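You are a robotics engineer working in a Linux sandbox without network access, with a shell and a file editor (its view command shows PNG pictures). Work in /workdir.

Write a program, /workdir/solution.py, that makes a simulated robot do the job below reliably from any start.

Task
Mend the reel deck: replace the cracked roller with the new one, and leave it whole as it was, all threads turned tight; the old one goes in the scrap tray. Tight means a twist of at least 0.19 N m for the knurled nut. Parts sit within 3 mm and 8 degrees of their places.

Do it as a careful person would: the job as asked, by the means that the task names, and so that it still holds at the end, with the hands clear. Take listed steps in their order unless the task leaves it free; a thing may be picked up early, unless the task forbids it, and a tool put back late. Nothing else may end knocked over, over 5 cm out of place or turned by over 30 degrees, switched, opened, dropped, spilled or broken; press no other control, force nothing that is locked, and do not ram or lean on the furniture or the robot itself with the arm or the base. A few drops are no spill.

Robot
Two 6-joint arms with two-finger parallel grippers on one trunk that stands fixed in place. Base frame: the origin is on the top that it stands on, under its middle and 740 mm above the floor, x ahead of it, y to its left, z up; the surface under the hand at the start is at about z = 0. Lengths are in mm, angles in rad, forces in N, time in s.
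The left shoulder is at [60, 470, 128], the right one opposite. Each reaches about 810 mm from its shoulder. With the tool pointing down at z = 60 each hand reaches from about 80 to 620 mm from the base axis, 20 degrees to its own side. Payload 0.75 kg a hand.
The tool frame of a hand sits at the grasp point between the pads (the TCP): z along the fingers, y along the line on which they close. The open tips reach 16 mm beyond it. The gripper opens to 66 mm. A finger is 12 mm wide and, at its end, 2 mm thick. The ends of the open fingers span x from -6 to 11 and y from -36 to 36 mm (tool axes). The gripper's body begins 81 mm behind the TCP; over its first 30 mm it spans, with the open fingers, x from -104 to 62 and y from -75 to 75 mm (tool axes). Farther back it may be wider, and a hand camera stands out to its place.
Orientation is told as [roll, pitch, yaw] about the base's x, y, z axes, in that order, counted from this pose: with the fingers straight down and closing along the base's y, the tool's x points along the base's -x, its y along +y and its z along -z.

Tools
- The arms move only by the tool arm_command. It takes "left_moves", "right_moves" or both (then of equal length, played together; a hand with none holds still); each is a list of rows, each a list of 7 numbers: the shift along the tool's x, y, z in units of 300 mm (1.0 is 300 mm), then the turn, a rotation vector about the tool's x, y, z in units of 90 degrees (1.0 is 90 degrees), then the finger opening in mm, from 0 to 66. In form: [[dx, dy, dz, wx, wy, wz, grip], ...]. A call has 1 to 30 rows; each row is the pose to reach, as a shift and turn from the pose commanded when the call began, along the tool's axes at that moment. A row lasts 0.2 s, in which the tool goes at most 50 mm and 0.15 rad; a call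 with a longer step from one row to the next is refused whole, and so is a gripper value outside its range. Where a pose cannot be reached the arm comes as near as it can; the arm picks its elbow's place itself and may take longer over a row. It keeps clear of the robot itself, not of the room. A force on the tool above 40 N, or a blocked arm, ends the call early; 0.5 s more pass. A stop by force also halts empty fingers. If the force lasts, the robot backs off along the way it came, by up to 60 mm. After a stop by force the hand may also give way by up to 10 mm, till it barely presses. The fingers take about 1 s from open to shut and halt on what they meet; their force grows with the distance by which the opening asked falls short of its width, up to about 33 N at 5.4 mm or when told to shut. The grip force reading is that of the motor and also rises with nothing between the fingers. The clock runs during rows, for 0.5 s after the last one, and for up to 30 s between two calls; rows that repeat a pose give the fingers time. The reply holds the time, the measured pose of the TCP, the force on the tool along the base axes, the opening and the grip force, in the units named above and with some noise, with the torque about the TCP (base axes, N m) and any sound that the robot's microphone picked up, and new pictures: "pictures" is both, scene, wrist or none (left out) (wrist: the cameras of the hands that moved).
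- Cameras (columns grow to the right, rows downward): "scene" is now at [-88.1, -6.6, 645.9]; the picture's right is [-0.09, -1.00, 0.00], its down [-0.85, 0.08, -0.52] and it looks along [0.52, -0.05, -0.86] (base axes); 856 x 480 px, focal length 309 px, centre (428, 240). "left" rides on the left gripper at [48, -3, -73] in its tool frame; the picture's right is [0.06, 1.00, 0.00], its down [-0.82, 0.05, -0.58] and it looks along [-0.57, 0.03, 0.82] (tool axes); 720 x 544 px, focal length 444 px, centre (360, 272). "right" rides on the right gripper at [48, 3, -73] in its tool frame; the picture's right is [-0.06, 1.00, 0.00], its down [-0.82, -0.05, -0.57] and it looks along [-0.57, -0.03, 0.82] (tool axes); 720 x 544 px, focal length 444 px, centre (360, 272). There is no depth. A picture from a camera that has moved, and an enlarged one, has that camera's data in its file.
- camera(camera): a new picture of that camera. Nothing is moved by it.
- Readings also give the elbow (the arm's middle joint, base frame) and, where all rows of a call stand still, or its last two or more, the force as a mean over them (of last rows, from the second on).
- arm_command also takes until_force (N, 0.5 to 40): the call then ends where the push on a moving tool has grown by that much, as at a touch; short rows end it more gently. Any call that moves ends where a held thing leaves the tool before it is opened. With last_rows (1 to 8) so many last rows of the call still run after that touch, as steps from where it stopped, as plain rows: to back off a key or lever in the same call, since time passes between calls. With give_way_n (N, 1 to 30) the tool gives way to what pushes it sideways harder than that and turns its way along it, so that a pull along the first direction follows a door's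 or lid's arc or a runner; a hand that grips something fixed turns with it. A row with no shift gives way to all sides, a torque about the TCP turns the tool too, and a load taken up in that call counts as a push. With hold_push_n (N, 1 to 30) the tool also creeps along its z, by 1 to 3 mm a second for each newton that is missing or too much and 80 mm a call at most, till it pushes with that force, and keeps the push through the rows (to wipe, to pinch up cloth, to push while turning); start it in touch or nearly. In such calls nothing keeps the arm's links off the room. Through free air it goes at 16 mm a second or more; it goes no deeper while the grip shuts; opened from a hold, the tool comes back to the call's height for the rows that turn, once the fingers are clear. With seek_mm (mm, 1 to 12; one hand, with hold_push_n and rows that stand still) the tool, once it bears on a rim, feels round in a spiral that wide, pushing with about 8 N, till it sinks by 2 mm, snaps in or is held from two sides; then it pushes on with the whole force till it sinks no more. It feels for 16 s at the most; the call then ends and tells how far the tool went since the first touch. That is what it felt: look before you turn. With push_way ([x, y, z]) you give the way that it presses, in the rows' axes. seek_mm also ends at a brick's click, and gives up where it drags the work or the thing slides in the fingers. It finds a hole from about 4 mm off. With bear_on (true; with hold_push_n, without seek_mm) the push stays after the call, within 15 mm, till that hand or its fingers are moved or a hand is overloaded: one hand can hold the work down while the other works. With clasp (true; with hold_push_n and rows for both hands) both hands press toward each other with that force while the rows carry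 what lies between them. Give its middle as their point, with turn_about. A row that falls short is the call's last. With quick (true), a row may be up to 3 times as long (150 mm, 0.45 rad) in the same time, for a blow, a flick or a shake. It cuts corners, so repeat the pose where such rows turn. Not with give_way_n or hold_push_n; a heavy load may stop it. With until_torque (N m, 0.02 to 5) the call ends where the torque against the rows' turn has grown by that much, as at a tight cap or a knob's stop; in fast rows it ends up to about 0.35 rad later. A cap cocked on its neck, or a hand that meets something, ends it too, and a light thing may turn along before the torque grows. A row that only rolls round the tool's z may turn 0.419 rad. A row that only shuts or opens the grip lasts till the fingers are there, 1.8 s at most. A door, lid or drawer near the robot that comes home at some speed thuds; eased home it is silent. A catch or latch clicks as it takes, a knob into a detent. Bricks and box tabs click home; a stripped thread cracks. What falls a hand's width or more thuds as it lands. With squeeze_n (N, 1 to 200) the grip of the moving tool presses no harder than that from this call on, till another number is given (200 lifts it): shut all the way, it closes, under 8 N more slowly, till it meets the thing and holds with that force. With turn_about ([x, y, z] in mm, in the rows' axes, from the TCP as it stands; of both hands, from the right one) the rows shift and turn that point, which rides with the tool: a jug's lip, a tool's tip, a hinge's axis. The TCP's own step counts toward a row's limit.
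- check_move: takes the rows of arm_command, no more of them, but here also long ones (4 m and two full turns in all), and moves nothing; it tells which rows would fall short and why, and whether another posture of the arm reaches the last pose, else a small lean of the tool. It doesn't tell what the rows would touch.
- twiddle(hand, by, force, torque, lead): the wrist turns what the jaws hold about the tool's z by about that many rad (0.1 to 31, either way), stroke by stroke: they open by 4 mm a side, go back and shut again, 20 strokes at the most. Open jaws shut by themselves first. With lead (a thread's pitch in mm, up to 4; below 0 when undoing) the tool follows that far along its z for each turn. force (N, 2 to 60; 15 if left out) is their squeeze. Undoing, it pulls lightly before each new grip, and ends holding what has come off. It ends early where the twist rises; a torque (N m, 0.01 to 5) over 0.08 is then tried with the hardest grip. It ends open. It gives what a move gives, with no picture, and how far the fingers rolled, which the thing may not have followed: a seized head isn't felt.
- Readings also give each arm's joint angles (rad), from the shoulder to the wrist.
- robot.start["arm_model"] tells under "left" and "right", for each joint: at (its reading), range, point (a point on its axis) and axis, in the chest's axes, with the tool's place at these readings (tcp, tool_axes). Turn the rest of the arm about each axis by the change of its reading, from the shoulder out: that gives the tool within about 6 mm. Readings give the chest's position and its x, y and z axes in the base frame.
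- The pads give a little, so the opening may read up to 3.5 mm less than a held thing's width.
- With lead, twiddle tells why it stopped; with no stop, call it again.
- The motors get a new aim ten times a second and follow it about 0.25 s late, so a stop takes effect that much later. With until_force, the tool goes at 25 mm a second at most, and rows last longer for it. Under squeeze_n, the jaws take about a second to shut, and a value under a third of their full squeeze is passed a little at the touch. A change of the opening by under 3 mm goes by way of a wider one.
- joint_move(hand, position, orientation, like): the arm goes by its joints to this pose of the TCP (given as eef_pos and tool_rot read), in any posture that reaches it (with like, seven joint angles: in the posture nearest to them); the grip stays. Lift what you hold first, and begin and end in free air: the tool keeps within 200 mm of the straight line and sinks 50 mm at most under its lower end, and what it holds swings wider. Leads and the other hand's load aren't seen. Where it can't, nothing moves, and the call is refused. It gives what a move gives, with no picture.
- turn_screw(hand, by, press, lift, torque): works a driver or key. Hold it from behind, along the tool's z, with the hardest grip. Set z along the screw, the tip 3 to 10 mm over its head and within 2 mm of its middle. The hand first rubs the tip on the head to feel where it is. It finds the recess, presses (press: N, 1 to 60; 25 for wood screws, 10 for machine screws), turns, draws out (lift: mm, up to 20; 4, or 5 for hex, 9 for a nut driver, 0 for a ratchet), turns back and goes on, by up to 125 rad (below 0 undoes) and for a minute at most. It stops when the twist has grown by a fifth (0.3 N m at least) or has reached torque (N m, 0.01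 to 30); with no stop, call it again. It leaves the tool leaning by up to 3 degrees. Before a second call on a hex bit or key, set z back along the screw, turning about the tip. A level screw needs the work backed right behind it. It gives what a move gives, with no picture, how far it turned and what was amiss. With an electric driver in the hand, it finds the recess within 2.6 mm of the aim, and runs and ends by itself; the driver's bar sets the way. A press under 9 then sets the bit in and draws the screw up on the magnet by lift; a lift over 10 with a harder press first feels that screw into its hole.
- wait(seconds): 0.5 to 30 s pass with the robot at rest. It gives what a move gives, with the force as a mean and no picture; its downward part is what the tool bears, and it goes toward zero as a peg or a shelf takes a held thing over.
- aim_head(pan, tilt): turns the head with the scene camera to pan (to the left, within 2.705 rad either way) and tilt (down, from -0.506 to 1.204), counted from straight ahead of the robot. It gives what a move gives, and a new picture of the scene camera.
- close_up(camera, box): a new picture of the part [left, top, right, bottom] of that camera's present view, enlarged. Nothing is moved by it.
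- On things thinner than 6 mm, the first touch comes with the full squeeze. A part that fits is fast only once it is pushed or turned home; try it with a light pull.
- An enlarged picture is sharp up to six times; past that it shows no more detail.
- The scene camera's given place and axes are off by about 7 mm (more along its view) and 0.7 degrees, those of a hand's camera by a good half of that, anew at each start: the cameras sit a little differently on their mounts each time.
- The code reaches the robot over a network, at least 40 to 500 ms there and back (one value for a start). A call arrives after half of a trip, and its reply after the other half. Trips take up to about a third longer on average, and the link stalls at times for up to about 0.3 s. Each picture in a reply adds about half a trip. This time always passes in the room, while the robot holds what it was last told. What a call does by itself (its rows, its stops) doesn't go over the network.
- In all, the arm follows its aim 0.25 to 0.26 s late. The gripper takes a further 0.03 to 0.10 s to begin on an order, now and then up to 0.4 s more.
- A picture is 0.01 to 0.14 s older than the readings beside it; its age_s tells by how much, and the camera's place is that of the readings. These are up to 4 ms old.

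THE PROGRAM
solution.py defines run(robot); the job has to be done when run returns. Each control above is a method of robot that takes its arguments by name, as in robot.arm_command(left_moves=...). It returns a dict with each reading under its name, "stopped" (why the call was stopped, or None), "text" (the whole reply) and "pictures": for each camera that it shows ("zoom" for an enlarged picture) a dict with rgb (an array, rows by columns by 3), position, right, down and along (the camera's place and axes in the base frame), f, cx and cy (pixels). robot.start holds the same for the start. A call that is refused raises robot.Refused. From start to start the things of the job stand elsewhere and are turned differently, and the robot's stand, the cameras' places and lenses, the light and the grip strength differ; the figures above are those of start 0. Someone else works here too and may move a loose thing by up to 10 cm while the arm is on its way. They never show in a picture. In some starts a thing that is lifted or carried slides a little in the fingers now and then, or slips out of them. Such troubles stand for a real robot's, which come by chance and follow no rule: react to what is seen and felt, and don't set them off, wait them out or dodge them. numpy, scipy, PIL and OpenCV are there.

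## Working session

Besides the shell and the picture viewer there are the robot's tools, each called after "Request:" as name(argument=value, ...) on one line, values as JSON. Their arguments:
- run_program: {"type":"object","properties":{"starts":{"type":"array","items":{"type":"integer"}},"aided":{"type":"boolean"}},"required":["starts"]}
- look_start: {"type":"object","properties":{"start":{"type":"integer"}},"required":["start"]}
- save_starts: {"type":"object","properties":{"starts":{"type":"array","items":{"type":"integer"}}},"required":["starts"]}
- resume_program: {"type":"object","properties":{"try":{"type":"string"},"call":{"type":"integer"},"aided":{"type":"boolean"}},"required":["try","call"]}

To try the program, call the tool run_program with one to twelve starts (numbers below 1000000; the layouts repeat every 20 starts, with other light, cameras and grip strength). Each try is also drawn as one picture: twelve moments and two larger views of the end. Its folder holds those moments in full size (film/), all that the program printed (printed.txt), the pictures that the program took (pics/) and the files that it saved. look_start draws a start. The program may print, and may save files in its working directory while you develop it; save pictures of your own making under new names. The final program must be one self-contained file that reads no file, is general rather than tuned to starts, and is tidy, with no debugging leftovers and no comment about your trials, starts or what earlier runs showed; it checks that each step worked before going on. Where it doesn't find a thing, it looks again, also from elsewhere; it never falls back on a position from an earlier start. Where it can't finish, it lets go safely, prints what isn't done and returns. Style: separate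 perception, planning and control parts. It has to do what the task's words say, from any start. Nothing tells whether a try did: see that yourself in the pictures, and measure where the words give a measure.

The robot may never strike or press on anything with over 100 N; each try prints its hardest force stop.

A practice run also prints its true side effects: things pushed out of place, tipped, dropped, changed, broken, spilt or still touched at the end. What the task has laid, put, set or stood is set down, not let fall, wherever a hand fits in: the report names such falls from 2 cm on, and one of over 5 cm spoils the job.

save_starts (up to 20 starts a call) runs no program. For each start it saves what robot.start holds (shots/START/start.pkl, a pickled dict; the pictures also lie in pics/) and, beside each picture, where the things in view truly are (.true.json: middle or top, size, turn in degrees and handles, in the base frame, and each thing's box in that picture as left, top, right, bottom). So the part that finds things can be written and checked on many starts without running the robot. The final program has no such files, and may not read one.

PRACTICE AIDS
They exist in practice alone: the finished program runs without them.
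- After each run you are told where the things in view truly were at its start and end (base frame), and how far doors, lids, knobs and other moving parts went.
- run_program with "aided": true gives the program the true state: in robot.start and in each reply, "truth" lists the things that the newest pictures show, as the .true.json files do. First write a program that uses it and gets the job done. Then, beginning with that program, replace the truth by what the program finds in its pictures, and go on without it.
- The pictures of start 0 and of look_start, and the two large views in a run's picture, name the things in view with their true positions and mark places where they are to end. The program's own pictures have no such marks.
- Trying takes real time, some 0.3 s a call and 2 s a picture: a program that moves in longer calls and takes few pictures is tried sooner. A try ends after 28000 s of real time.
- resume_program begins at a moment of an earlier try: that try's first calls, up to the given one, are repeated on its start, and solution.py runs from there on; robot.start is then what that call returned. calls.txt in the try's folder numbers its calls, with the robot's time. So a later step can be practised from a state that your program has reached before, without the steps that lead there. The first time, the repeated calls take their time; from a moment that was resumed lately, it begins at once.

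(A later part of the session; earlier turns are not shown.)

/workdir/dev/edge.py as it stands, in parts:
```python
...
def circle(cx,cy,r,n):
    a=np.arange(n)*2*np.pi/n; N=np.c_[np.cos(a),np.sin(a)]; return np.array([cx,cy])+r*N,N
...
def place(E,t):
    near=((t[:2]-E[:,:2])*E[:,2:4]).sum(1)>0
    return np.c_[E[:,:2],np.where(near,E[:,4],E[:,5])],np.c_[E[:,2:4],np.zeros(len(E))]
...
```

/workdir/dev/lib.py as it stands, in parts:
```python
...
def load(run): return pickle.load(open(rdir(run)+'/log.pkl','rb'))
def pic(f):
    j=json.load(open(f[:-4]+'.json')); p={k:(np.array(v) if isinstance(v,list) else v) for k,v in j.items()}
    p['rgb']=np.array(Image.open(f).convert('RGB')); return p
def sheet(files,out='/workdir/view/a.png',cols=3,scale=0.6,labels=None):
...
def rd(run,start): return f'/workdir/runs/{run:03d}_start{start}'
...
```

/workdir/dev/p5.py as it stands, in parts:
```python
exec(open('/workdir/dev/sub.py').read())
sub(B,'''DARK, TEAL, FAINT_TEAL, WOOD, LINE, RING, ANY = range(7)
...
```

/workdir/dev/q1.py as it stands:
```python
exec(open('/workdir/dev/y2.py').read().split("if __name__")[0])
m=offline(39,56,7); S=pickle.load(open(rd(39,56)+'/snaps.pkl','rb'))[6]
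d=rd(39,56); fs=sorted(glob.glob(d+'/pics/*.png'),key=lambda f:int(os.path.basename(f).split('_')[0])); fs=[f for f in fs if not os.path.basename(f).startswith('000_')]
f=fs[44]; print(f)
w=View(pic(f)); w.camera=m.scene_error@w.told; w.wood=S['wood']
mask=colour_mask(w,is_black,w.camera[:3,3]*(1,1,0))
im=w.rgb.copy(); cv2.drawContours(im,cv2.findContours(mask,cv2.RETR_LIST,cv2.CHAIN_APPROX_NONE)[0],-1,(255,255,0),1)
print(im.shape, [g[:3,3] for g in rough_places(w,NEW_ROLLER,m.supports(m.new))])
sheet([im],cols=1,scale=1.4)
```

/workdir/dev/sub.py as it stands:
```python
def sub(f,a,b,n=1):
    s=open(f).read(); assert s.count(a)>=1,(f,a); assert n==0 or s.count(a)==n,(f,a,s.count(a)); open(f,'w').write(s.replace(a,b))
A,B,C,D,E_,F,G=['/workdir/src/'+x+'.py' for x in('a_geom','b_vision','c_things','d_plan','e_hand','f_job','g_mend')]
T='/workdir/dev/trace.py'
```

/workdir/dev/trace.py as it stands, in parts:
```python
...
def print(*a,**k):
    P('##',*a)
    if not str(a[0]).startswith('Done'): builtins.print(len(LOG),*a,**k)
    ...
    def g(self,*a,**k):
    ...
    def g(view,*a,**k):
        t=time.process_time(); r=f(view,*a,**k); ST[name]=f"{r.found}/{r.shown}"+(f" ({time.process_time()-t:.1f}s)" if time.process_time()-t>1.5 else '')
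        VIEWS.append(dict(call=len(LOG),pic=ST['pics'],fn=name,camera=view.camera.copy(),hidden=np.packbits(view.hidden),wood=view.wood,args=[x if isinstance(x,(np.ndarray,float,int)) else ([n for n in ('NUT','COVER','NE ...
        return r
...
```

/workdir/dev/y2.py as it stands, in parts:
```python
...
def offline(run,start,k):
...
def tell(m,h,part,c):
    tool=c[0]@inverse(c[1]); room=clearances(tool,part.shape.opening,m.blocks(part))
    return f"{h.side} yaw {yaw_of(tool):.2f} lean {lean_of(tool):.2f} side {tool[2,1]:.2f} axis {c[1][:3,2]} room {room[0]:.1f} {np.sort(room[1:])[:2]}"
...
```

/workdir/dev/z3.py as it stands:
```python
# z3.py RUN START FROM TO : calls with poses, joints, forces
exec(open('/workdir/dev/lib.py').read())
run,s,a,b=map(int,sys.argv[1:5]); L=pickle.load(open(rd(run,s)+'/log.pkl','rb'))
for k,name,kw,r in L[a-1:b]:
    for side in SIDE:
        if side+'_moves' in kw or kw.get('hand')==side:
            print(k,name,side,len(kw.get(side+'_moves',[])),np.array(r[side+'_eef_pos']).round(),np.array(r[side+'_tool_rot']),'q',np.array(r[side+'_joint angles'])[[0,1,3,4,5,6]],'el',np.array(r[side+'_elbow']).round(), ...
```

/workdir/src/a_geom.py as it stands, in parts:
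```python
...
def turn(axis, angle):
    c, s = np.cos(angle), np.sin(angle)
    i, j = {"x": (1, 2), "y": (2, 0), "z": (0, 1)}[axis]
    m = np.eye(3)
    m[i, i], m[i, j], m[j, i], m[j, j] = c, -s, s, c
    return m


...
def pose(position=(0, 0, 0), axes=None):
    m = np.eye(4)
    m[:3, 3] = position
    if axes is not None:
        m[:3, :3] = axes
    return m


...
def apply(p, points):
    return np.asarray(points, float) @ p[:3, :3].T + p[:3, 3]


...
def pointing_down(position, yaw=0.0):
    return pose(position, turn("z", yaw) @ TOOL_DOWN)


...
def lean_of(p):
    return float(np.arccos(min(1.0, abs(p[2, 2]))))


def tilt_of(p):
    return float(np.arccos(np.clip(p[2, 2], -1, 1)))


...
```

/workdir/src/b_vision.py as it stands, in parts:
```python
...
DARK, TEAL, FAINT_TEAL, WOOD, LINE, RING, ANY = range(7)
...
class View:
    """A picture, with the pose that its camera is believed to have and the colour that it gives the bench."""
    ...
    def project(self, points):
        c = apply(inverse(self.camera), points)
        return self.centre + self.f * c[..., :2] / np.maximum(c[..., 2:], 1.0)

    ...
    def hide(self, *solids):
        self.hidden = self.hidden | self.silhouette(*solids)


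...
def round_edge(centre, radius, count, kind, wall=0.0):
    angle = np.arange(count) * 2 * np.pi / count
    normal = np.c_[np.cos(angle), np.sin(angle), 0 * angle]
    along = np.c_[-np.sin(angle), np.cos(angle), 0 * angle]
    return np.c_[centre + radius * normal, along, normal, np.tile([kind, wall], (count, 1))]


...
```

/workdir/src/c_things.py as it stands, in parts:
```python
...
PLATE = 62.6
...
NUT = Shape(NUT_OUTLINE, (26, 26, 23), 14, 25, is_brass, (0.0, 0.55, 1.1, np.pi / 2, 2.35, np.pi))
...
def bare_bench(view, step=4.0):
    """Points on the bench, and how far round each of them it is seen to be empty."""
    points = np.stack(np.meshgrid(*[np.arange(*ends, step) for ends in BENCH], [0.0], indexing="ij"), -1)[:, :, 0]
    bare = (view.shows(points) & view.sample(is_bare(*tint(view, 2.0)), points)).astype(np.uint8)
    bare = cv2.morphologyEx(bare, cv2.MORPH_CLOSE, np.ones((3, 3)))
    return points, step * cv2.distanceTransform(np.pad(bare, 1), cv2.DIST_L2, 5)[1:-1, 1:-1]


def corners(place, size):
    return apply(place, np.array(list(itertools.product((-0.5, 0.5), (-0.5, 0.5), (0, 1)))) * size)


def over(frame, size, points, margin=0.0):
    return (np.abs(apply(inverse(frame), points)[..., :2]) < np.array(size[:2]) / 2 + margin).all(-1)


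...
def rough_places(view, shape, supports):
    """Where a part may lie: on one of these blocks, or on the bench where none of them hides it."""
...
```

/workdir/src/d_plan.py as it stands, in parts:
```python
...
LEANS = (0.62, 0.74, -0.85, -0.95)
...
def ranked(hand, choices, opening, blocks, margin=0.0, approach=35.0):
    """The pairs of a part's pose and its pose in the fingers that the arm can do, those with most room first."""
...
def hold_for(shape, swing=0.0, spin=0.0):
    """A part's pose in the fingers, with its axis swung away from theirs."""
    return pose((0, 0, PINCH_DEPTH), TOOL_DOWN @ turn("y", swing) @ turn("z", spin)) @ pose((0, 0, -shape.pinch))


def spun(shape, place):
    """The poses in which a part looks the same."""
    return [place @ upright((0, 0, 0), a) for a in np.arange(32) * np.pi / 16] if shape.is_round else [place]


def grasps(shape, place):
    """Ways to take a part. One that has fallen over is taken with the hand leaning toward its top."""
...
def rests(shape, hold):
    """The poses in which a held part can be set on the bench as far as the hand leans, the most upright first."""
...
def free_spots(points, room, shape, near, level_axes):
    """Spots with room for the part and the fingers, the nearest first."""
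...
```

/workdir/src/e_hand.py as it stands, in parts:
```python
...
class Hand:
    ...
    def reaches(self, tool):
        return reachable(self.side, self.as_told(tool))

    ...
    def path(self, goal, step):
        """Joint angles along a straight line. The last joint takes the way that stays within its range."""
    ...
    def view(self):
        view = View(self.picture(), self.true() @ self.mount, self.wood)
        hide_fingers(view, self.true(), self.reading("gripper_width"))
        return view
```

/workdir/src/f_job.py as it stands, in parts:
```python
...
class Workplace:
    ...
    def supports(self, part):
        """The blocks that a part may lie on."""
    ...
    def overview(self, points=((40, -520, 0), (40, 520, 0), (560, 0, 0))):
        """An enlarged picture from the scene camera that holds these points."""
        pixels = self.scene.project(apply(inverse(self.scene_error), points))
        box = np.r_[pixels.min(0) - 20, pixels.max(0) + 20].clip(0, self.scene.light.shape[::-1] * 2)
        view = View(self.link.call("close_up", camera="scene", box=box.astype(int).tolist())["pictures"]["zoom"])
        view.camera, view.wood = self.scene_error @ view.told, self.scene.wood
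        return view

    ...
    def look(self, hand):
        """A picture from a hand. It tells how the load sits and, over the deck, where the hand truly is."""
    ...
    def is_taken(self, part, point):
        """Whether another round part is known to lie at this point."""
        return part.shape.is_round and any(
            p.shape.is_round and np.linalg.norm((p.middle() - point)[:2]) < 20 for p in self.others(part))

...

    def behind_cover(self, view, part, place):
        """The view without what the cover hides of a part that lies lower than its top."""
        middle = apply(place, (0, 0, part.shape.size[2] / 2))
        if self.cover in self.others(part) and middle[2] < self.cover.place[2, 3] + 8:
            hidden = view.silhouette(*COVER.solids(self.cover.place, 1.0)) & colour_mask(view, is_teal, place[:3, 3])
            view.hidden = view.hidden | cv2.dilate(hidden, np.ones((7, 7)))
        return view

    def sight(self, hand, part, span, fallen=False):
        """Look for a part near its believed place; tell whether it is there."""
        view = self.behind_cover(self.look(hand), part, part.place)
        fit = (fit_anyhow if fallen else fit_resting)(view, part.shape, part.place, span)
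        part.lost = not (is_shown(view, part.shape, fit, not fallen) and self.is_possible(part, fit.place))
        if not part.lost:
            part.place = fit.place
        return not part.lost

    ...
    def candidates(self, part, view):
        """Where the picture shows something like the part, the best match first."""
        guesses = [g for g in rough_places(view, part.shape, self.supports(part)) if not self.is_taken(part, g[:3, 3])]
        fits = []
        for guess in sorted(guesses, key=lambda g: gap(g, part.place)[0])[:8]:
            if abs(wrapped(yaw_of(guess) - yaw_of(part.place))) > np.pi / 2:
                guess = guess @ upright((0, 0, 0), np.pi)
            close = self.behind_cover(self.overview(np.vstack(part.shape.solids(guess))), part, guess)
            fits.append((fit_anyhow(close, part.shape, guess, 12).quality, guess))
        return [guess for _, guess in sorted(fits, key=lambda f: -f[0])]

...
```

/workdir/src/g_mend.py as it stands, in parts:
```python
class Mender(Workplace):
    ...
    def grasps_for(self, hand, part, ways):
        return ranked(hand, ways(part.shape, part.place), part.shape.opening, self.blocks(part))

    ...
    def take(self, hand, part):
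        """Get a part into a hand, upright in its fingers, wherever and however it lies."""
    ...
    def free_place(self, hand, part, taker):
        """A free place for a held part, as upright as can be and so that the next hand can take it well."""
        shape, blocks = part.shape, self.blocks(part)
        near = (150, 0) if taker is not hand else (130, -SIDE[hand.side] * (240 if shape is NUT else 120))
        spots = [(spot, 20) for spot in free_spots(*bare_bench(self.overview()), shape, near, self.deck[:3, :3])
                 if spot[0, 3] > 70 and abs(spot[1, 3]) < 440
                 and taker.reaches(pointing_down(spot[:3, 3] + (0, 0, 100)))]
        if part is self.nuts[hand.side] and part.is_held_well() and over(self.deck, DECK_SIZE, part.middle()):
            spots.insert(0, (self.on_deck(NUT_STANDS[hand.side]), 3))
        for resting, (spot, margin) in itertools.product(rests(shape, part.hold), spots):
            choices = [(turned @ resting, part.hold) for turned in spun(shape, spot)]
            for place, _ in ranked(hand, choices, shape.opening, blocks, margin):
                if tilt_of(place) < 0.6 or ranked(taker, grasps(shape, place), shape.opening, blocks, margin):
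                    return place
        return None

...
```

View /workdir/view/a.png

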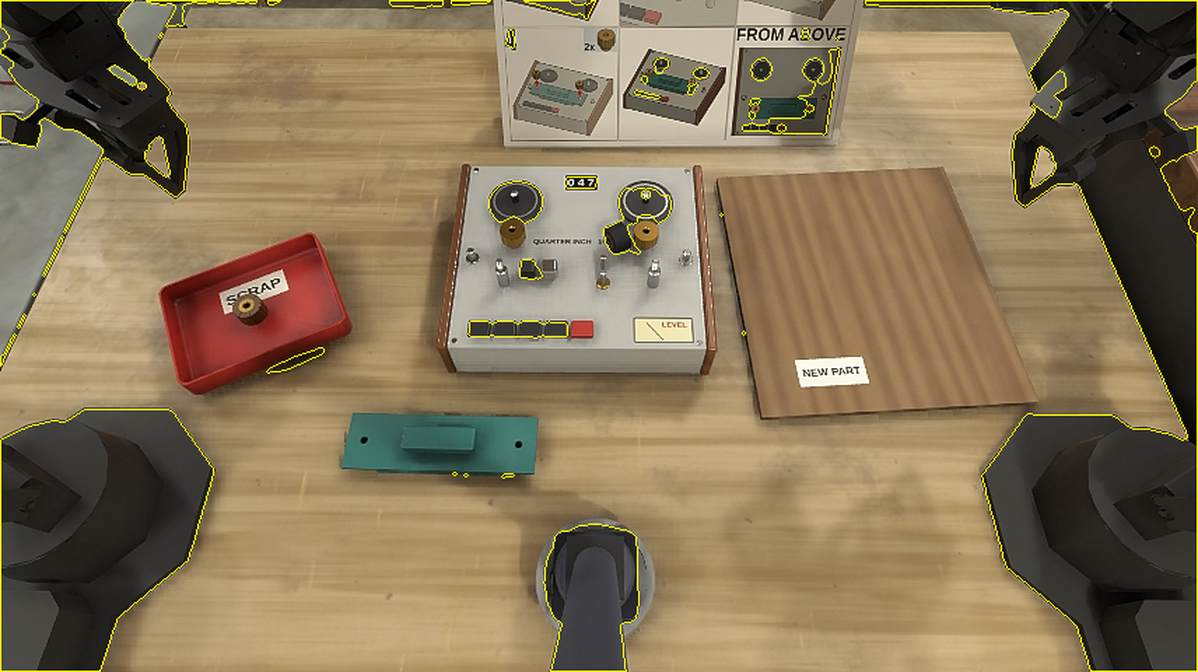

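```bash
cd /workdir && cp -r src backup/src_040a && python3 - <<'E'
exec(open('dev/sub.py').read())
sub(C,'''def over(frame, size, points, margin=0.0):''','''def black_fittings(deck):
    """The deck's reel plates, counter, keys and tape head, each as a set of corners."""
    boxes = ((91, 0), (25, 40, 1)), ((-96, 57), (22, 102, 6)), ((-30, 50), (19, 21, 17))
    reels = [apply(deck, round_edge((60, y, PLATE + 4), 33, 20, ANY)[:, :3]) for y in (70, -70)]
    return reels + [corners(deck @ pose((*at, PLATE)), size) for at, size in boxes]


def over(frame, size, points, margin=0.0):''')
sub(F,'''    def behind_cover(self, view, part, place):
        """The view without what the cover hides of a part that lies lower than its top."""
        middle = apply(place, (0, 0, part.shape.size[2] / 2))
''','''    def masked(self, view, part, place):
        """The view without fittings of the part's colour, and without the cover if the part lies lower than its top."""
        if part is self.new:
            view.hide(*black_fittings(self.deck))
        middle = apply(place, (0, 0, part.shape.size[2] / 2))
''')
sub(F,"view = self.behind_cover(self.look(hand), part, part.place)","view = self.masked(self.look(hand), part, part.place)")
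sub(F,"close = self.behind_cover(self.overview(","close = self.masked(self.overview(")
sub(F,'''        guesses = [g for g in rough_places(view, part.shape, self.supports(part)) if not self.is_taken(part, g[:3, 3])]
        fits = []
''','''        places = rough_places(self.masked(view, part, part.place), part.shape, self.supports(part))
        guesses, fits = [place for place in places if not self.is_taken(part, place[:3, 3])], []
''')
E
grep -n behind_cover dev/*.py src/*.py; sed -i 's/^mask=colour_mask/m.masked(w,m.new,m.new.place); mask=colour_mask/; s/^print(im.shape/im[w.hidden>0,2]=200; print(im.shape/; s/^sheet(\[im\],cols=1,scale=1.4)/sheet([im[90:290,290:540]],cols=1,scale=4)/' dev/q1.py && python3 dev/q1.py; cat /tmp/z7_0 /tmp/z7_1
```

```text
/workdir/runs/039_start56/pics/323_zoom.png
(480, 856, 3) [array([332.81, -21.05,  62.6 ])]
206
206
```

View /workdir/view/a.png

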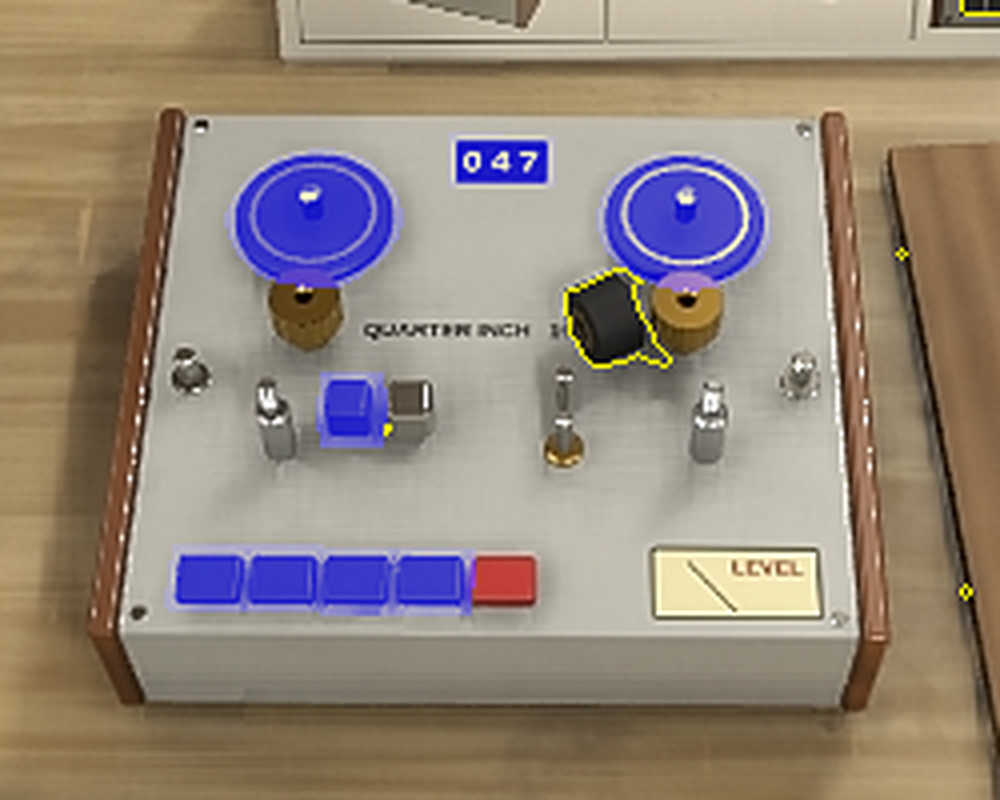

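```bash
cd /workdir && cat > dev/q2.py <<'E'
exec(open('/workdir/dev/y2.py').read().split("if __name__")[0])
m=offline(39,56,7); part=m.new; part.lost=False
for yaw in (-151+180,-151, -61,119):
  part.place=pose((325,-19,77.6),turn('z',np.radians(yaw))@turn('y',np.pi/2))@pose((0,0,-9))
  for h in m.hands.values():
    for ways in (grasps,rough_grasps):
        c=m.grasps_for(h,part,ways)
        print(yaw,h.side,ways.__name__,len(c),tell(m,h,part,c[0]) if c else '')
E
python3 dev/q2.py; grep -n "free_place\|put_aside\|##\|set_down" runs/039_start51/trace.txt | cut -c1-200 | head -60
```

```text
29 right grasps 0 
29 right rough_grasps 31 right yaw -1.06 lean 0.00 side -0.00 axis [-0.  1. -0.] room 73.6 [ 9.61 11.  ]
29 left grasps 0 
29 left rough_grasps 18 left yaw -1.06 lean 0.00 side -0.00 axis [-0.  1. -0.] room 73.6 [ 9.61 11.  ]
-151 right grasps 0 
-151 right rough_grasps 30 right yaw -1.06 lean 0.00 side 0.00 axis [-0. -1. -0.] room 73.6 [10.55 11.  ]
-151 left grasps 0 
-151 left rough_grasps 19 left yaw -1.06 lean 0.00 side 0.00 axis [-0. -1. -0.] room 73.6 [10.55 11.  ]
-61 right grasps 2 right yaw -1.06 lean 0.62 side 0.00 axis [-0.81  0.   -0.58] room 72.0 [3.53 9.42]
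-61 right rough_grasps 30 right yaw -1.06 lean 0.00 side -0.00 axis [-1.  0. -0.] room 73.6 [ 9.96 11.  ]
-61 left grasps 0 
-61 left rough_grasps 19 left yaw -1.06 lean 0.00 side -0.00 axis [-1.  0. -0.] room 73.6 [ 9.96 11.  ]
119 right grasps 0 
119 right rough_grasps 30 right yaw -1.06 lean 0.00 side 0.00 axis [ 1.  0. -0.] room 73.6 [10.84 10.93]
119 left grasps 0 
119 left rough_grasps 18 left yaw -1.06 lean 0.00 side 0.00 axis [ 1.  0. -0.] room 73.6 [10.84 10.93]
6:[15 t14] ## Done: find the things.
29:[107 t213] put_aside left left nut left
30:[108 t213]  set_down left nut [325.83 1.03 62.6 ] yaw 3.14
31:[108 t213]   ## plan {'right nut': 0, 'cracked roller': 0}
38:[117 t234] ## Done: take off the left nut.
61:[196 t406] put_aside right right nut right
62:[197 t406]  set_down right nut [ 326.91 -134.97 62.6 ] yaw -0.09
63:[198 t411]   ## INJECT right nut [-21. -73. 141.]
64:[200 t414] ## the right nut slipped out of the fingers; trying again
71:[209 t433] ## Done: take off the right nut.
81:[222 t464] put_aside right cover right
82:[223 t464]  set_down cover [ 132. -120. 0.] yaw 0.01
89:[238 t491] ## Done: take off the cover.
98:[253 t523]  put_aside right right nut right
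99:[254 t523]   set_down right nut [ 157.75 -286.62 13. ] yaw 2.95
116:[297 t619]  put_aside right right nut right
117:[298 t619]   set_down right nut [ 84. -288. 23.] yaw 2.15
125:[322 t666] ## neither hand can get at the right nut; trying again
139:[342 t729]  put_aside right right nut right
140:[343 t729]   set_down right nut [ 496. -420. 23.] yaw -1.58
155:[380 t813]  put_aside right right nut right
156:[381 t813]   set_down right nut [ 128. -264. 23.] yaw -0.37
173:[422 t903]  put_aside right right nut right
174:[423 t903]   set_down right nut [ 88. -284. 23.] yaw 2.16
189:[463 t995]  put_aside right right nut right
190:[464 t995]   set_down right nut [ 484. -432. 23.] yaw -2.56
205:[507 t1106]  put_aside right right nut right
206:[508 t1106]   set_down right nut [ 157.75 -286.62 13. ] yaw 2.95
227:[552 t1217]  put_aside right right nut right
228:[553 t1217]   set_down right nut [ 80. -256. 23.] yaw -0.38
245:[593 t1300]  put_aside right right nut right
246:[594 t1300]   set_down right nut [ 504. -420. 23.] yaw -1.57
254:[617 t1349] ## the right nut could not be brought into the right hand; trying again
264:[631 t1385]  put_aside right right nut right
265:[632 t1385]   set_down right nut [ 128. -264. 23.] yaw -0.37
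282:[675 t1477]  put_aside right right nut right
283:[676 t1477]   set_down right nut [ 88. -284. 23.] yaw 2.16
302:[723 t1576]  put_aside right right nut right
303:[724 t1576]   set_down right nut [ 504. -420. 23.] yaw -1.57
318:[762 t1663]  put_aside right right nut right
319:[763 t1663]   set_down right nut [ 128. -264. 23.] yaw -0.38
336:[806 t1756]  put_aside right right nut right
337:[807 t1756]   set_down right nut [ 92. -288. 23.] yaw 2.17
345:[834 t1809] ## neither hand can get at the right nut; trying again
359:[855 t1872]  put_aside right right nut right
360:[856 t1872]   set_down right nut [ 504. -428. 23.] yaw -1.57
375:[897 t1962]  put_aside right right nut right
376:[898 t1962]   set_down right nut [ 157.75 -286.62 13. ] yaw 2.95
393:[937 t2054]  put_aside right right nut right
394:[938 t2054]   set_down right nut [ 84. -288. 23.] yaw 2.17
402:[963 t2103] ## neither hand can get at the right nut; trying again
416:[984 t2168]  put_aside right right nut right
417:[985 t2168]   set_down right nut [ 508. -428. 23.] yaw -1.57
432:[1024 t2256]  put_aside right right nut right
433:[1025 t2256]   set_down right nut [ 100. -264. 23.] yaw -0.37
450:[1066 t2344]  put_aside right right nut right
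451:[1067 t2344]   set_down right nut [ 504. -424. 23.] yaw -1.58
466:[1104 t2425]  put_aside right right nut right
467:[1105 t2425]   set_down right nut [ 157.75 -286.62 13. ] yaw 2.95
484:[1145 t2517]  put_aside right right nut right
```

```bash
cd /workdir && sed -n 90,125p runs/039_start51/trace.txt | cut -c1-210; grep -n "set_down right nut" runs/039_start51/trace.txt | cut -c1-100 | tail -18
```

```text
[238 t491] take right right nut
[238 t491]  pick right right nut
[243 t501]    look pic38 tcp [ 24.85 -68.75 147.52] Fz 5.4 deck 59/76 d[-0.3 1.13 -1.08] 0.39deg
[243 t501]   sight -> True 86/125 92/126 (5.7s) right nut at [ 20.59 -70.16 88.56] tilt 153.1 | T [345.0, -150.0, 78.0] err [ 0.8 -0.2 0.3] yaw 18.0 tilt 152
[247 t514]    look pic39 tcp [ 33.54 -70.02 114.32] Fz 5.2 deck 24/53 d[0. 0. 0.] 0.00deg
[247 t514]   sight -> True 97/124 right nut at [ 20.96 -71.12 88.52] tilt 152.5 | T [345.0, -150.0, 78.0] err [ 1.3 -1. 0.3] yaw 18.0 tilt 152
[251 t522]   pull -> True Fz -7.7
[253 t523]   look pic40 tcp [ 27.24 -70.47 97.22] Fz -7.8 deck 20/22 d[0. 0. 0.] 0.00deg held 68/88 [ 7.63 -0.06 0.38] [-34.1 0.3] w24.8 right nut at [ 19.64 -70.54 97.97] tilt 151.9 | T [344.0, -150.0, 87.0] e
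[253 t523]  put_aside right right nut right
[254 t523]   set_down right nut [ 157.75 -286.62 13. ] yaw 2.95
[254 t523]    carry right right nut
[259 t540]    look pic42 tcp [-165.13 -216.55 46.62] Fz 4.3 held 45/73 [ 5.89 -0.02 1.78] [-29.2 0.3] w24.8 right nut at [-163.04 -216.94 40.85] tilt 96.4 | T [147.0, -294.0, 43.0] err [-1.3 -0.7 -3.4] yaw -103
[259 t540]    sink z 46.6 lean 0.92
[274 t563]    sink -> z 24.5 [(29.9, 4.6), (28.5, 3.8), (25.7, 4.5), (23.4, 4.7), (22.5, 6.1), (21.7, 9.4), (21.3, 14.1), (23.5, -8.1)]
[274 t563]    let_go right
[277 t567]     look pic43 tcp [-132.48 -222.81 49.02] Fz -8.6
[277 t567]    sight -> True 33/124 62/98 (3.0s) right nut at [-188.97 -213.86 21.32] tilt 177.3 | T [123.0, -289.0, 12.0] err [ 7.9 -5.4 -2.2] yaw -172.0 tilt 180
[277 t567]  pick right right nut
[282 t586]    look pic44 tcp [-189.71 -214.15 81.62] Fz 6.3
[282 t586]   sight -> True 91/127 91/127 (5.8s) right nut at [-200.03 -206.9 22.48] tilt 178.8 | T [123.0, -289.0, 12.0] err [-3.1 1.9 -1. ] yaw -172.0 tilt 180
[286 t602]    look pic45 tcp [-175.42 -215.07 45.02] Fz 5.3
[286 t602]   sight -> True 72/124 right nut at [-196.09 -211.06 20.97] tilt 177.7 | T [123.0, -289.0, 12.0] err [ 0.8 -2.5 -2.5] yaw -172.0 tilt 180
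[288 t604]    look pic46 tcp [-170.15 -218.51 44.12] Fz -0.7
[288 t604]   sight -> True 90/125 right nut at [-196.72 -210.78 20.83] tilt 176.9 | T [123.0, -289.0, 12.0] err [ 0.3 -2.4 -2.7] yaw -172.0 tilt 180
[295 t616]   pull -> True Fz -8.7
[297 t619]   look pic47 tcp [-191.22 -214.64 56.32] Fz -9.6 held 62/86 [ 8.12 -0.26 -0.15] [-34.4 0.6] w24.8 right nut at [-197.43 -212.44 61.08] tilt 176.4 | T [122.0, -293.0, 51.0] err [ 0.8 -0.1 -1.4] yaw -1
[297 t619]  put_aside right right nut right
[298 t619]   set_down right nut [ 84. -288. 23.] yaw 2.15
[298 t619]    carry right right nut
[302 t637]    look pic49 tcp [-240.31 -213.45 45.92] Fz 4.7 held 48/77 [ 7.42 -0.21 0.36] [-33. 0.6] w24.8 right nut at [-236.84 -218.53 50.09] tilt 178.3 | T [89.0, -300.0, 43.0] err [-5.7 1.2 -4.4] yaw -29.0 
[302 t637]    sink z 45.9 lean 0.64
[319 t662]    sink -> z 14.8 [(24.5, 4.3), (23.0, 2.5), (20.8, 2.3), (18.3, 4.9), (15.6, 4.6), (14.2, 4.6), (13.7, 12.1), (13.8, -7.5)]
[319 t662]    let_go right
[322 t666]     look pic50 tcp [-253.87 -195.54 46.22] Fz -8.9
[322 t666]    sight -> True 97/126 97/126 (3.6s) right nut at [-235.66 -219.82 18.58] tilt 179.4 | T [89.0, -301.0, 12.0] err [-4.5 1.2 -4.9] yaw -29.0 tilt 180
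[322 t666] ## neither hand can get at the right nut; trying again
228:[553 t1217]   set_down right nut [ 80. -256. 23.] yaw -0.38
246:[594 t1300]   set_down right nut [ 504. -420. 23.] yaw -1.57
265:[632 t1385]   set_down right nut [ 128. -264. 23.] yaw -0.37
283:[676 t1477]   set_down right nut [ 88. -284. 23.] yaw 2.16
303:[724 t1576]   set_down right nut [ 504. -420. 23.] yaw -1.57
319:[763 t1663]   set_down right nut [ 128. -264. 23.] yaw -0.38
337:[807 t1756]   set_down right nut [ 92. -288. 23.] yaw 2.17
360:[856 t1872]   set_down right nut [ 504. -428. 23.] yaw -1.57
376:[898 t1962]   set_down right nut [ 157.75 -286.62 13. ] yaw 2.95
394:[938 t2054]   set_down right nut [ 84. -288. 23.] yaw 2.17
417:[985 t2168]   set_down right nut [ 508. -428. 23.] yaw -1.57
433:[1025 t2256]   set_down right nut [ 100. -264. 23.] yaw -0.37
451:[1067 t2344]   set_down right nut [ 504. -424. 23.] yaw -1.58
467:[1105 t2425]   set_down right nut [ 157.75 -286.62 13. ] yaw 2.95
485:[1146 t2517]   set_down right nut [ 84. -288. 23.] yaw 2.17
508:[1196 t2634]   set_down right nut [ 464. -436. 23.] yaw -2.55
558:[1294 t2899]   set_down right nut [ 131.02 -278.75 13. ] yaw 2.76
574:[1327 t2968]  set_down right nut [ 92. -264. 0.] yaw 0.55
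```

View /workdir/runs/039_start51/film.png

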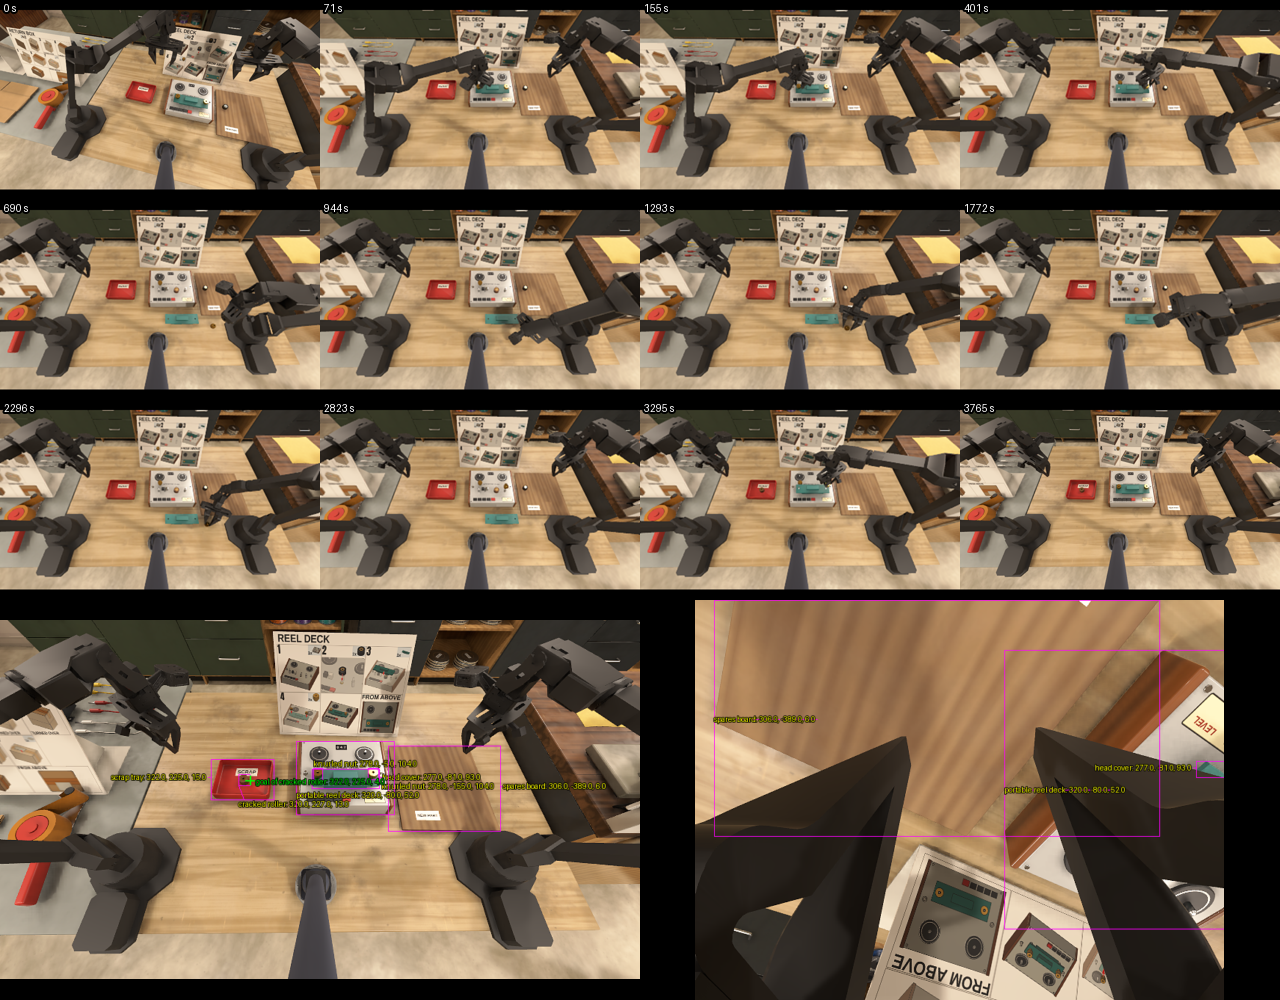

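```bash
cd /workdir && cat > dev/q3.py <<'E'
exec(open('/workdir/dev/y2.py').read().split("if __name__")[0])
SS=pickle.load(open(rd(39,51)+'/snaps.pkl','rb')); k=[i for i,s in enumerate(SS) if s['call']>=322][0]+1
m=offline(39,51,k); S=SS[k-1]; part=m.nuts['right']; h=m.hands['right']; h.load=part; part.lost=False
d=rd(39,51); fs=sorted(glob.glob(d+'/pics/*.png'),key=lambda f:int(os.path.basename(f).split('_')[0])); fs=[f for f in fs if not os.path.basename(f).startswith('000_')]
w=View(pic(fs[47])); w.camera=m.scene_error@w.told; w.wood=S['wood']
spots=[s for s in free_spots(*bare_bench(w),NUT,(130,-240),m.deck[:3,:3]) if s[0,3]>70 and abs(s[1,3])<440 and h.reaches(pointing_down(s[:3,3]+(0,0,100)))]
print(len(spots),[s[:2,3].tolist() for s in spots])
blocks=m.blocks(part)
for lean in LEANS:
  hold=hold_for(NUT,np.sign(lean)*np.pi-lean); r=rests(NUT,hold)[0]
  for margin in (20,10):
    ok=[];t=time.time()
    for s in spots:
        c=ranked(h,[(t_@r,hold) for t_ in spun(NUT,s)],NUT.opening,blocks,margin)
        g=[p for p,_ in c if ranked(h,grasps(NUT,p),NUT.opening,blocks,margin)]
        if g: ok.append((s[:2,3].tolist(),len(g)))
    print(lean,margin,ok[:8],round(time.time()-t))
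im=w.rgb.copy()
for s in spots: cv2.circle(im,tuple(np.round(w.project(s[:3,3])).astype(int)),3,(0,255,0),-1)
sheet([im],cols=1,scale=1.2)
E
python3 dev/q3.py; cat /tmp/z7_0 /tmp/z7_1
```

```text
36 [[92.0, -264.0], [72.0, -248.0], [84.0, -288.0], [84.0, -312.0], [132.0, 20.0], [108.0, 20.0], [156.0, 20.0], [120.0, 40.0], [144.0, 40.0], [96.0, 44.0], [164.0, 52.0], [132.0, 60.0], [108.0, 64.0], [84.0, 68.0], [152.0, 72.0], [132.0, 84.0], [172.0, 84.0], [108.0, 88.0], [152.0, 96.0], [88.0, 100.0], [132.0, 108.0], [184.0, 104.0], [108.0, 112.0], [72.0, 116.0], [492.0, -328.0], [496.0, -352.0], [92.0, 4.0], [172.0, 4.0], [516.0, -328.0], [504.0, -376.0], [504.0, -400.0], [504.0, -424.0], [520.0, -352.0], [488.0, -304.0], [524.0, -388.0], [524.0, -412.0]]
0.62 20 [] 6
0.62 10 [] 6
0.74 20 [] 7
0.74 10 [] 6
-0.85 20 [] 6
-0.85 10 [] 6
-0.95 20 [] 7
-0.95 10 [] 6
206
206
```

View /workdir/view/a.png

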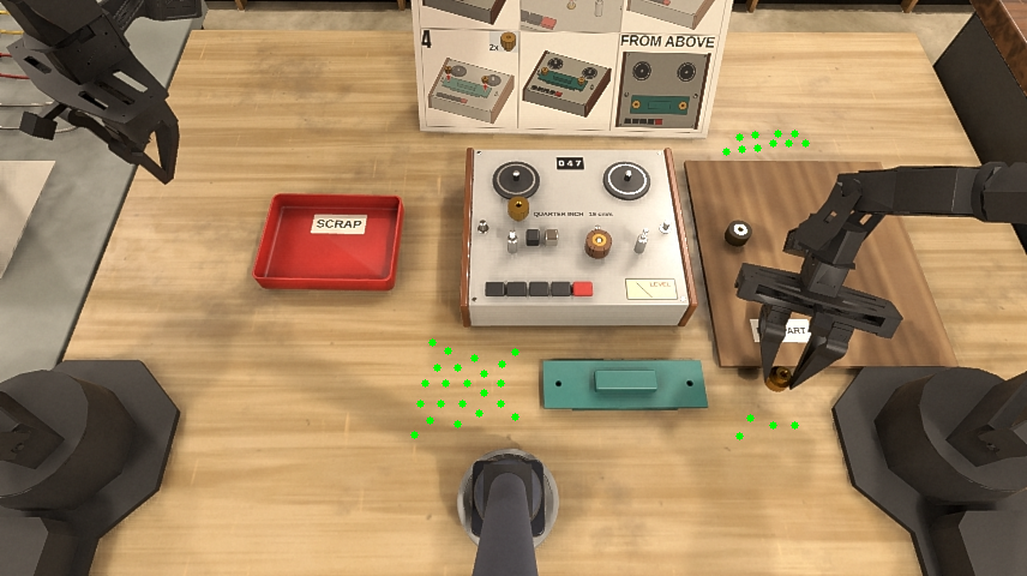

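```bash
cd /workdir && sed -i 's/g=\[p for p,_ in c if ranked(h,grasps(NUT,p),NUT.opening,blocks,margin)\]/g=[p for p,_ in c if any(ranked(hh,grasps(NUT,p),NUT.opening,blocks,margin) for hh in m.hands.values())]; n1+=bool(c)/; s/ok=\[\];t=time.time()/ok=[];n1=0;t=time.time()/; s/print(lean,margin,ok\[:8\]/print(lean,margin,n1,len(ok),ok[:5]/' dev/q3.py && python3 dev/q3.py | tail -8; cat /tmp/z7_0 /tmp/z7_1; python3 -c "
import pickle
print([len(pickle.load(open(f'/workdir/dev/cand_{k}.pkl','rb'))) for k in (0,1)])"
```

```text
0.62 20 0 0 [] 5
0.62 10 3 0 [] 5
0.74 20 0 0 [] 5
0.74 10 4 0 [] 5
-0.85 20 2 0 [] 6
-0.85 10 6 0 [] 6
-0.95 20 3 0 [] 6
-0.95 10 6 0 [] 6
206
206
[76, 93]
```

```bash
cd /workdir && cat > dev/q4.py <<'E'
exec(open('/workdir/dev/lib.py').read())
d=rd(39,51); fs=sorted(glob.glob(d+'/pics/*.png'),key=lambda f:int(os.path.basename(f).split('_')[0])); fs=[f for f in fs if not os.path.basename(f).startswith('000_')]
sheet([fs[k-1] for k in (40,42,43,44)],cols=4,scale=0.5)
E
python3 dev/q4.py; python3 dev/z3.py 39 51 268 278; grep -n "set_down right nut \[ 157.75" -A7 runs/039_start51/trace.txt | grep "sight\|look pic.*held\|sink ->" | cut -c1-260 | tail -9;  grep -n "set_down right nut \[ 131.02" -A7 runs/039_start51/trace.txt | cut -c1-260
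```

```text
268 arm_command right 2 [ 154. -294.   28.] [-0.05 -0.92  2.93] q [ 0.5   0.23  2.37  0.6   1.34 -2.81] el [ 170. -410.  407.] F [3. 1. 4.] 
269 arm_command right 2 [ 154. -293.   26.] [-0.05 -0.92  2.93] q [ 0.5   0.24  2.37  0.61  1.33 -2.81] el [ 172. -409.  406.] F [ 2. -0.  4.] 
270 arm_command right 2 [ 153. -294.   23.] [-0.05 -0.92  2.94] q [ 0.5   0.25  2.37  0.61  1.33 -2.82] el [ 175. -408.  405.] F [2. 1. 5.] 
271 arm_command right 2 [ 153. -294.   22.] [-0.05 -0.92  2.94] q [ 0.5   0.25  2.38  0.61  1.32 -2.82] el [ 176. -407.  404.] F [1. 1. 6.] 
272 arm_command right 2 [ 152. -294.   22.] [-0.06 -0.92  2.95] q [ 0.5   0.25  2.38  0.61  1.32 -2.83] el [ 176. -407.  404.] F [1. 2. 9.] 
273 arm_command right 2 [ 152. -294.   21.] [-0.07 -0.93  2.95] q [ 0.5   0.26  2.38  0.61  1.32 -2.83] el [ 177. -406.  403.] F [-0.  1. 14.] 
274 arm_command right 2 [ 152. -294.   24.] [-0.07 -0.93  2.95] q [ 0.49  0.25  2.38  0.61  1.33 -2.83] el [ 175. -408.  404.] F [ 7.  6. -8.] 
275 arm_command right 1 [ 152. -294.   24.] [-0.07 -0.92  2.95] q [ 0.49  0.24  2.38  0.61  1.33 -2.83] el [ 174. -409.  405.] F [ 7.  3. -8.] 
276 arm_command right 7 [ 186. -300.   48.] [-0.08 -0.91  2.96] q [ 0.43  0.22  2.27  0.55  1.45 -2.79] el [ 172. -419.  408.] F [-2.  0. -9.] 
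278 arm_command right 7 [ 186. -301.  159.] [-0.08 -0.91  2.96] q [ 0.42 -0.05  2.14  0.55  1.79 -2.59] el [ 101. -452.  431.] F [-0.  1. -7.] 
208-[514 t1128]    look pic83 tcp [-163.63 -216.76 44.02] Fz 3.7 held 54/73 [5.46 0.08 1.23] [-30.2 -0.2] w24.8 right nut at [-161.47 -217.14 38.87] tilt 94.0 | T [148.0, -295.0, 41.0] err [-0.7 0. -2.9] yaw 80.0 tilt 89
210-[527 t1149]    sink -> z 24.9 [(30.5, 4.1), (28.3, 3.8), (25.9, 3.8), (25.1, 3.1), (23.6, 7.3), (21.7, 7.6), (21.4, 11.8), (23.9, -8.5)]
213-[530 t1153]    sight -> False 24/123 49/84 (3.2s) right nut at [-162.61 -216.9 19.75] tilt 93.5 | T [114.0, -286.0, 12.0] err [32.1 -8.8 7.1] yaw -8.0 tilt 180
378-[903 t1981]    look pic148 tcp [-164.83 -216.75 48.62] Fz 3.9 held 50/72 [6.84 0.04 3.33] [-28.8 -0. ] w24.8 right nut at [-163.49 -217.04 41.14] tilt 96.2 | T [147.0, -294.0, 43.0] err [-1.7 -0.8 -3.1] yaw -109.0 tilt 89
380-[917 t2002]    sink -> z 24.0 [(33.2, 4.1), (31.0, 4.4), (29.6, 4.4), (27.3, 4.2), (25.8, 4.1), (23.2, 4.7), (22.7, 11.7), (23.0, -6.8)]
383-[920 t2006]    sight -> True 38/125 59/98 (3.3s) right nut at [-191.38 -213.49 20.59] tilt 177.2 | T [124.0, -290.0, 12.0] err [ 4.4 -4. -2.9] yaw -15.0 tilt 180
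469-[1111 t2444]    look pic183 tcp [-165.03 -216.35 48.02] Fz -5.7 held 45/72 [ 7.09 -0.16 1.32] [-28.8 0.7] w24.8 right nut at [-162.05 -216.89 41.48] tilt 95.1 | T [149.0, -294.0, 44.0] err [-2.3 -0.7 -3.5] yaw 72.0 tilt 89
471-[1125 t2466]    sink -> z 23.6 [(32.0, 4.8), (30.9, 3.0), (27.7, 5.7), (26.0, 4.3), (23.9, 4.5), (23.6, 7.7), (22.0, 14.1), (22.6, -7.8)]
474-[1128 t2470]    sight -> True 42/125 60/98 (3.1s) right nut at [-191.59 -210.94 20.98] tilt 177.2 | T [122.0, -287.0, 12.0] err [ 6.2 -4.5 -2.5] yaw 156.0 tilt 180
558:[1294 t2899]   set_down right nut [ 131.02 -278.75 13. ] yaw 2.76
559-[1294 t2899]    carry right right nut
560-[1298 t2911]    look pic218 tcp [-183.24 -211.26 46.7 ] Fz 4.6 held 54/71 [-10.05 -0.16 1.42] [43.1 -0.2] w24.8 right nut at [-189.12 -208.62 38.87] tilt 88.7 | T [146.0, -292.0, 42.0] err [-4.5 -1.1 -2.9] yaw -100.0 tilt 88
561-[1298 t2911]    sink z 46.7 lean 0.74
562-[1310 t2929]    sink -> z 28.0 [(35.3, -4.0), (32.1, 4.2), (31.5, -2.1), (27.5, 2.8), (27.3, -1.9), (27.3, -3.1), (26.4, 21.7), (26.9, -4.0)]
563-[1310 t2929]    let_go right
564-[1313 t2933]     look pic219 tcp [-212.05 -200.23 56.3 ] Fz -8.3
565-[1313 t2933]    sight -> True 20/98 77/85 (3.3s) right nut at [-193.72 -204.6 -2.13] tilt 1.0 | T [131.0, -284.0, 12.0] err [-4.9 -0.7 -2.6] yaw 1.0 tilt 0
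```

View /workdir/view/a.png

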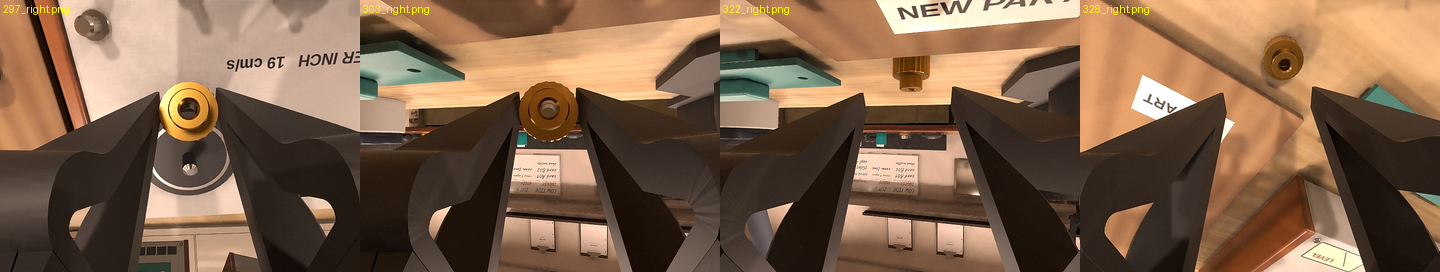

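```bash
cd /workdir && python3 - <<'E'
exec(open('dev/sub.py').read())
sub(G,'''        """A free place for a held part, as upright as can be and so that the next hand can take it well."""
''','''        """A free place for a held part, as upright as can be and, room permitting, easy for the next hand to take."""
''')
sub(G,'''        for resting, (spot, margin) in itertools.product(rests(shape, part.hold), spots):
            choices = [(turned @ resting, part.hold) for turned in spun(shape, spot)]
            for place, _ in ranked(hand, choices, shape.opening, blocks, margin):
                if tilt_of(place) < 0.6 or ranked(taker, grasps(shape, place), shape.opening, blocks, margin):
                    return place
''','''        for resting, cramped, (spot, margin) in itertools.product(rests(shape, part.hold), (False, True), spots):
            choices = [(turned @ resting, part.hold) for turned in spun(shape, spot)]
            for place, _ in ranked(hand, choices, shape.opening, blocks, min(margin, 10) if cramped else margin):
                easy = tilt_of(place) < 0.6 or ranked(taker, grasps(shape, place), shape.opening, blocks, margin)
                if easy or cramped:
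                    return place
''')
E
awk 'length>120{print FILENAME": "FNR}' src/*.py; sleep 100; cat /tmp/z7_0 /tmp/z7_1
```

```text
206
done
206
done
```

```bash
cd /workdir && cat > dev/q5.py <<'E'
exec(open('/workdir/dev/lib.py').read())
R=[r for k in (0,1) for r in pickle.load(open(f'/workdir/dev/cand_{k}.pkl','rb'))]
print(len(R))
def err(r,place):
    t=np.degrees(tilt_of(place)); T=r[3]
    return min(abs(t-T),abs(180-t-T)) if 'ROLLER' in r[5] else abs(t-T)
print('old  bad>8',sum(1 for r in R if (min(abs(r[4]-r[3]),abs(180-r[4]-r[3])) if 'ROLLER' in r[5] else abs(r[4]-r[3]))>8))
for bonus in (0,4,8,12,16,20,30):
    bad=[]
    for r in R:
        c=r[6]; k=max(range(len(c)),key=lambda k:c[k][0]-c[k][1]/2+60*c[k][2]+bonus*(lean_of(c[k][3])<0.1)+3*(k==0))
        if err(r,c[k][3])>8: bad.append((r[0],r[1],r[2],r[5][:3],r[3],round(np.degrees(tilt_of(c[k][3]))),f'{c[k][0]}/{c[k][1]}'))
    print(bonus,len(bad), 'truly level:',sum(b[4] in(0,1,179,180) for b in bad))
    if bonus==12: B=bad
for b in B: print(b)
E
python3 dev/q5.py
```

```text
200
old  bad>8 38
0 28 truly level: 16
4 16 truly level: 4
8 14 truly level: 2
12 14 truly level: 2
16 17 truly level: 2
20 19 truly level: 2
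30 24 truly level: 2
(39, 49, 43, 'OLD', 16, 1, '43/103')
(38, 45, 100, 'NUT', 162, 21, '54/82')
(38, 45, 104, 'NUT', 162, 28, '52/82')
(38, 51, 30, 'NUT', 155, 23, '60/85')
(38, 54, 39, 'NUT', 180, 1, '64/86')
(28, 33, 19, 'NUT', 162, 23, '73/81')
(28, 33, 38, 'NUT', 162, 21, '70/81')
(28, 41, 118, 'NUT', 61, 71, '21/64')
(38, 45, 51, 'NUT', 90, 81, '47/81')
(38, 45, 101, 'NUT', 162, 27, '53/83')
(38, 45, 105, 'NUT', 162, 28, '51/84')
(38, 49, 49, 'OLD', 13, 2, '50/104')
(38, 51, 51, 'NUT', 111, 79, '52/81')
(38, 54, 44, 'NUT', 180, 0, '59/86')
```

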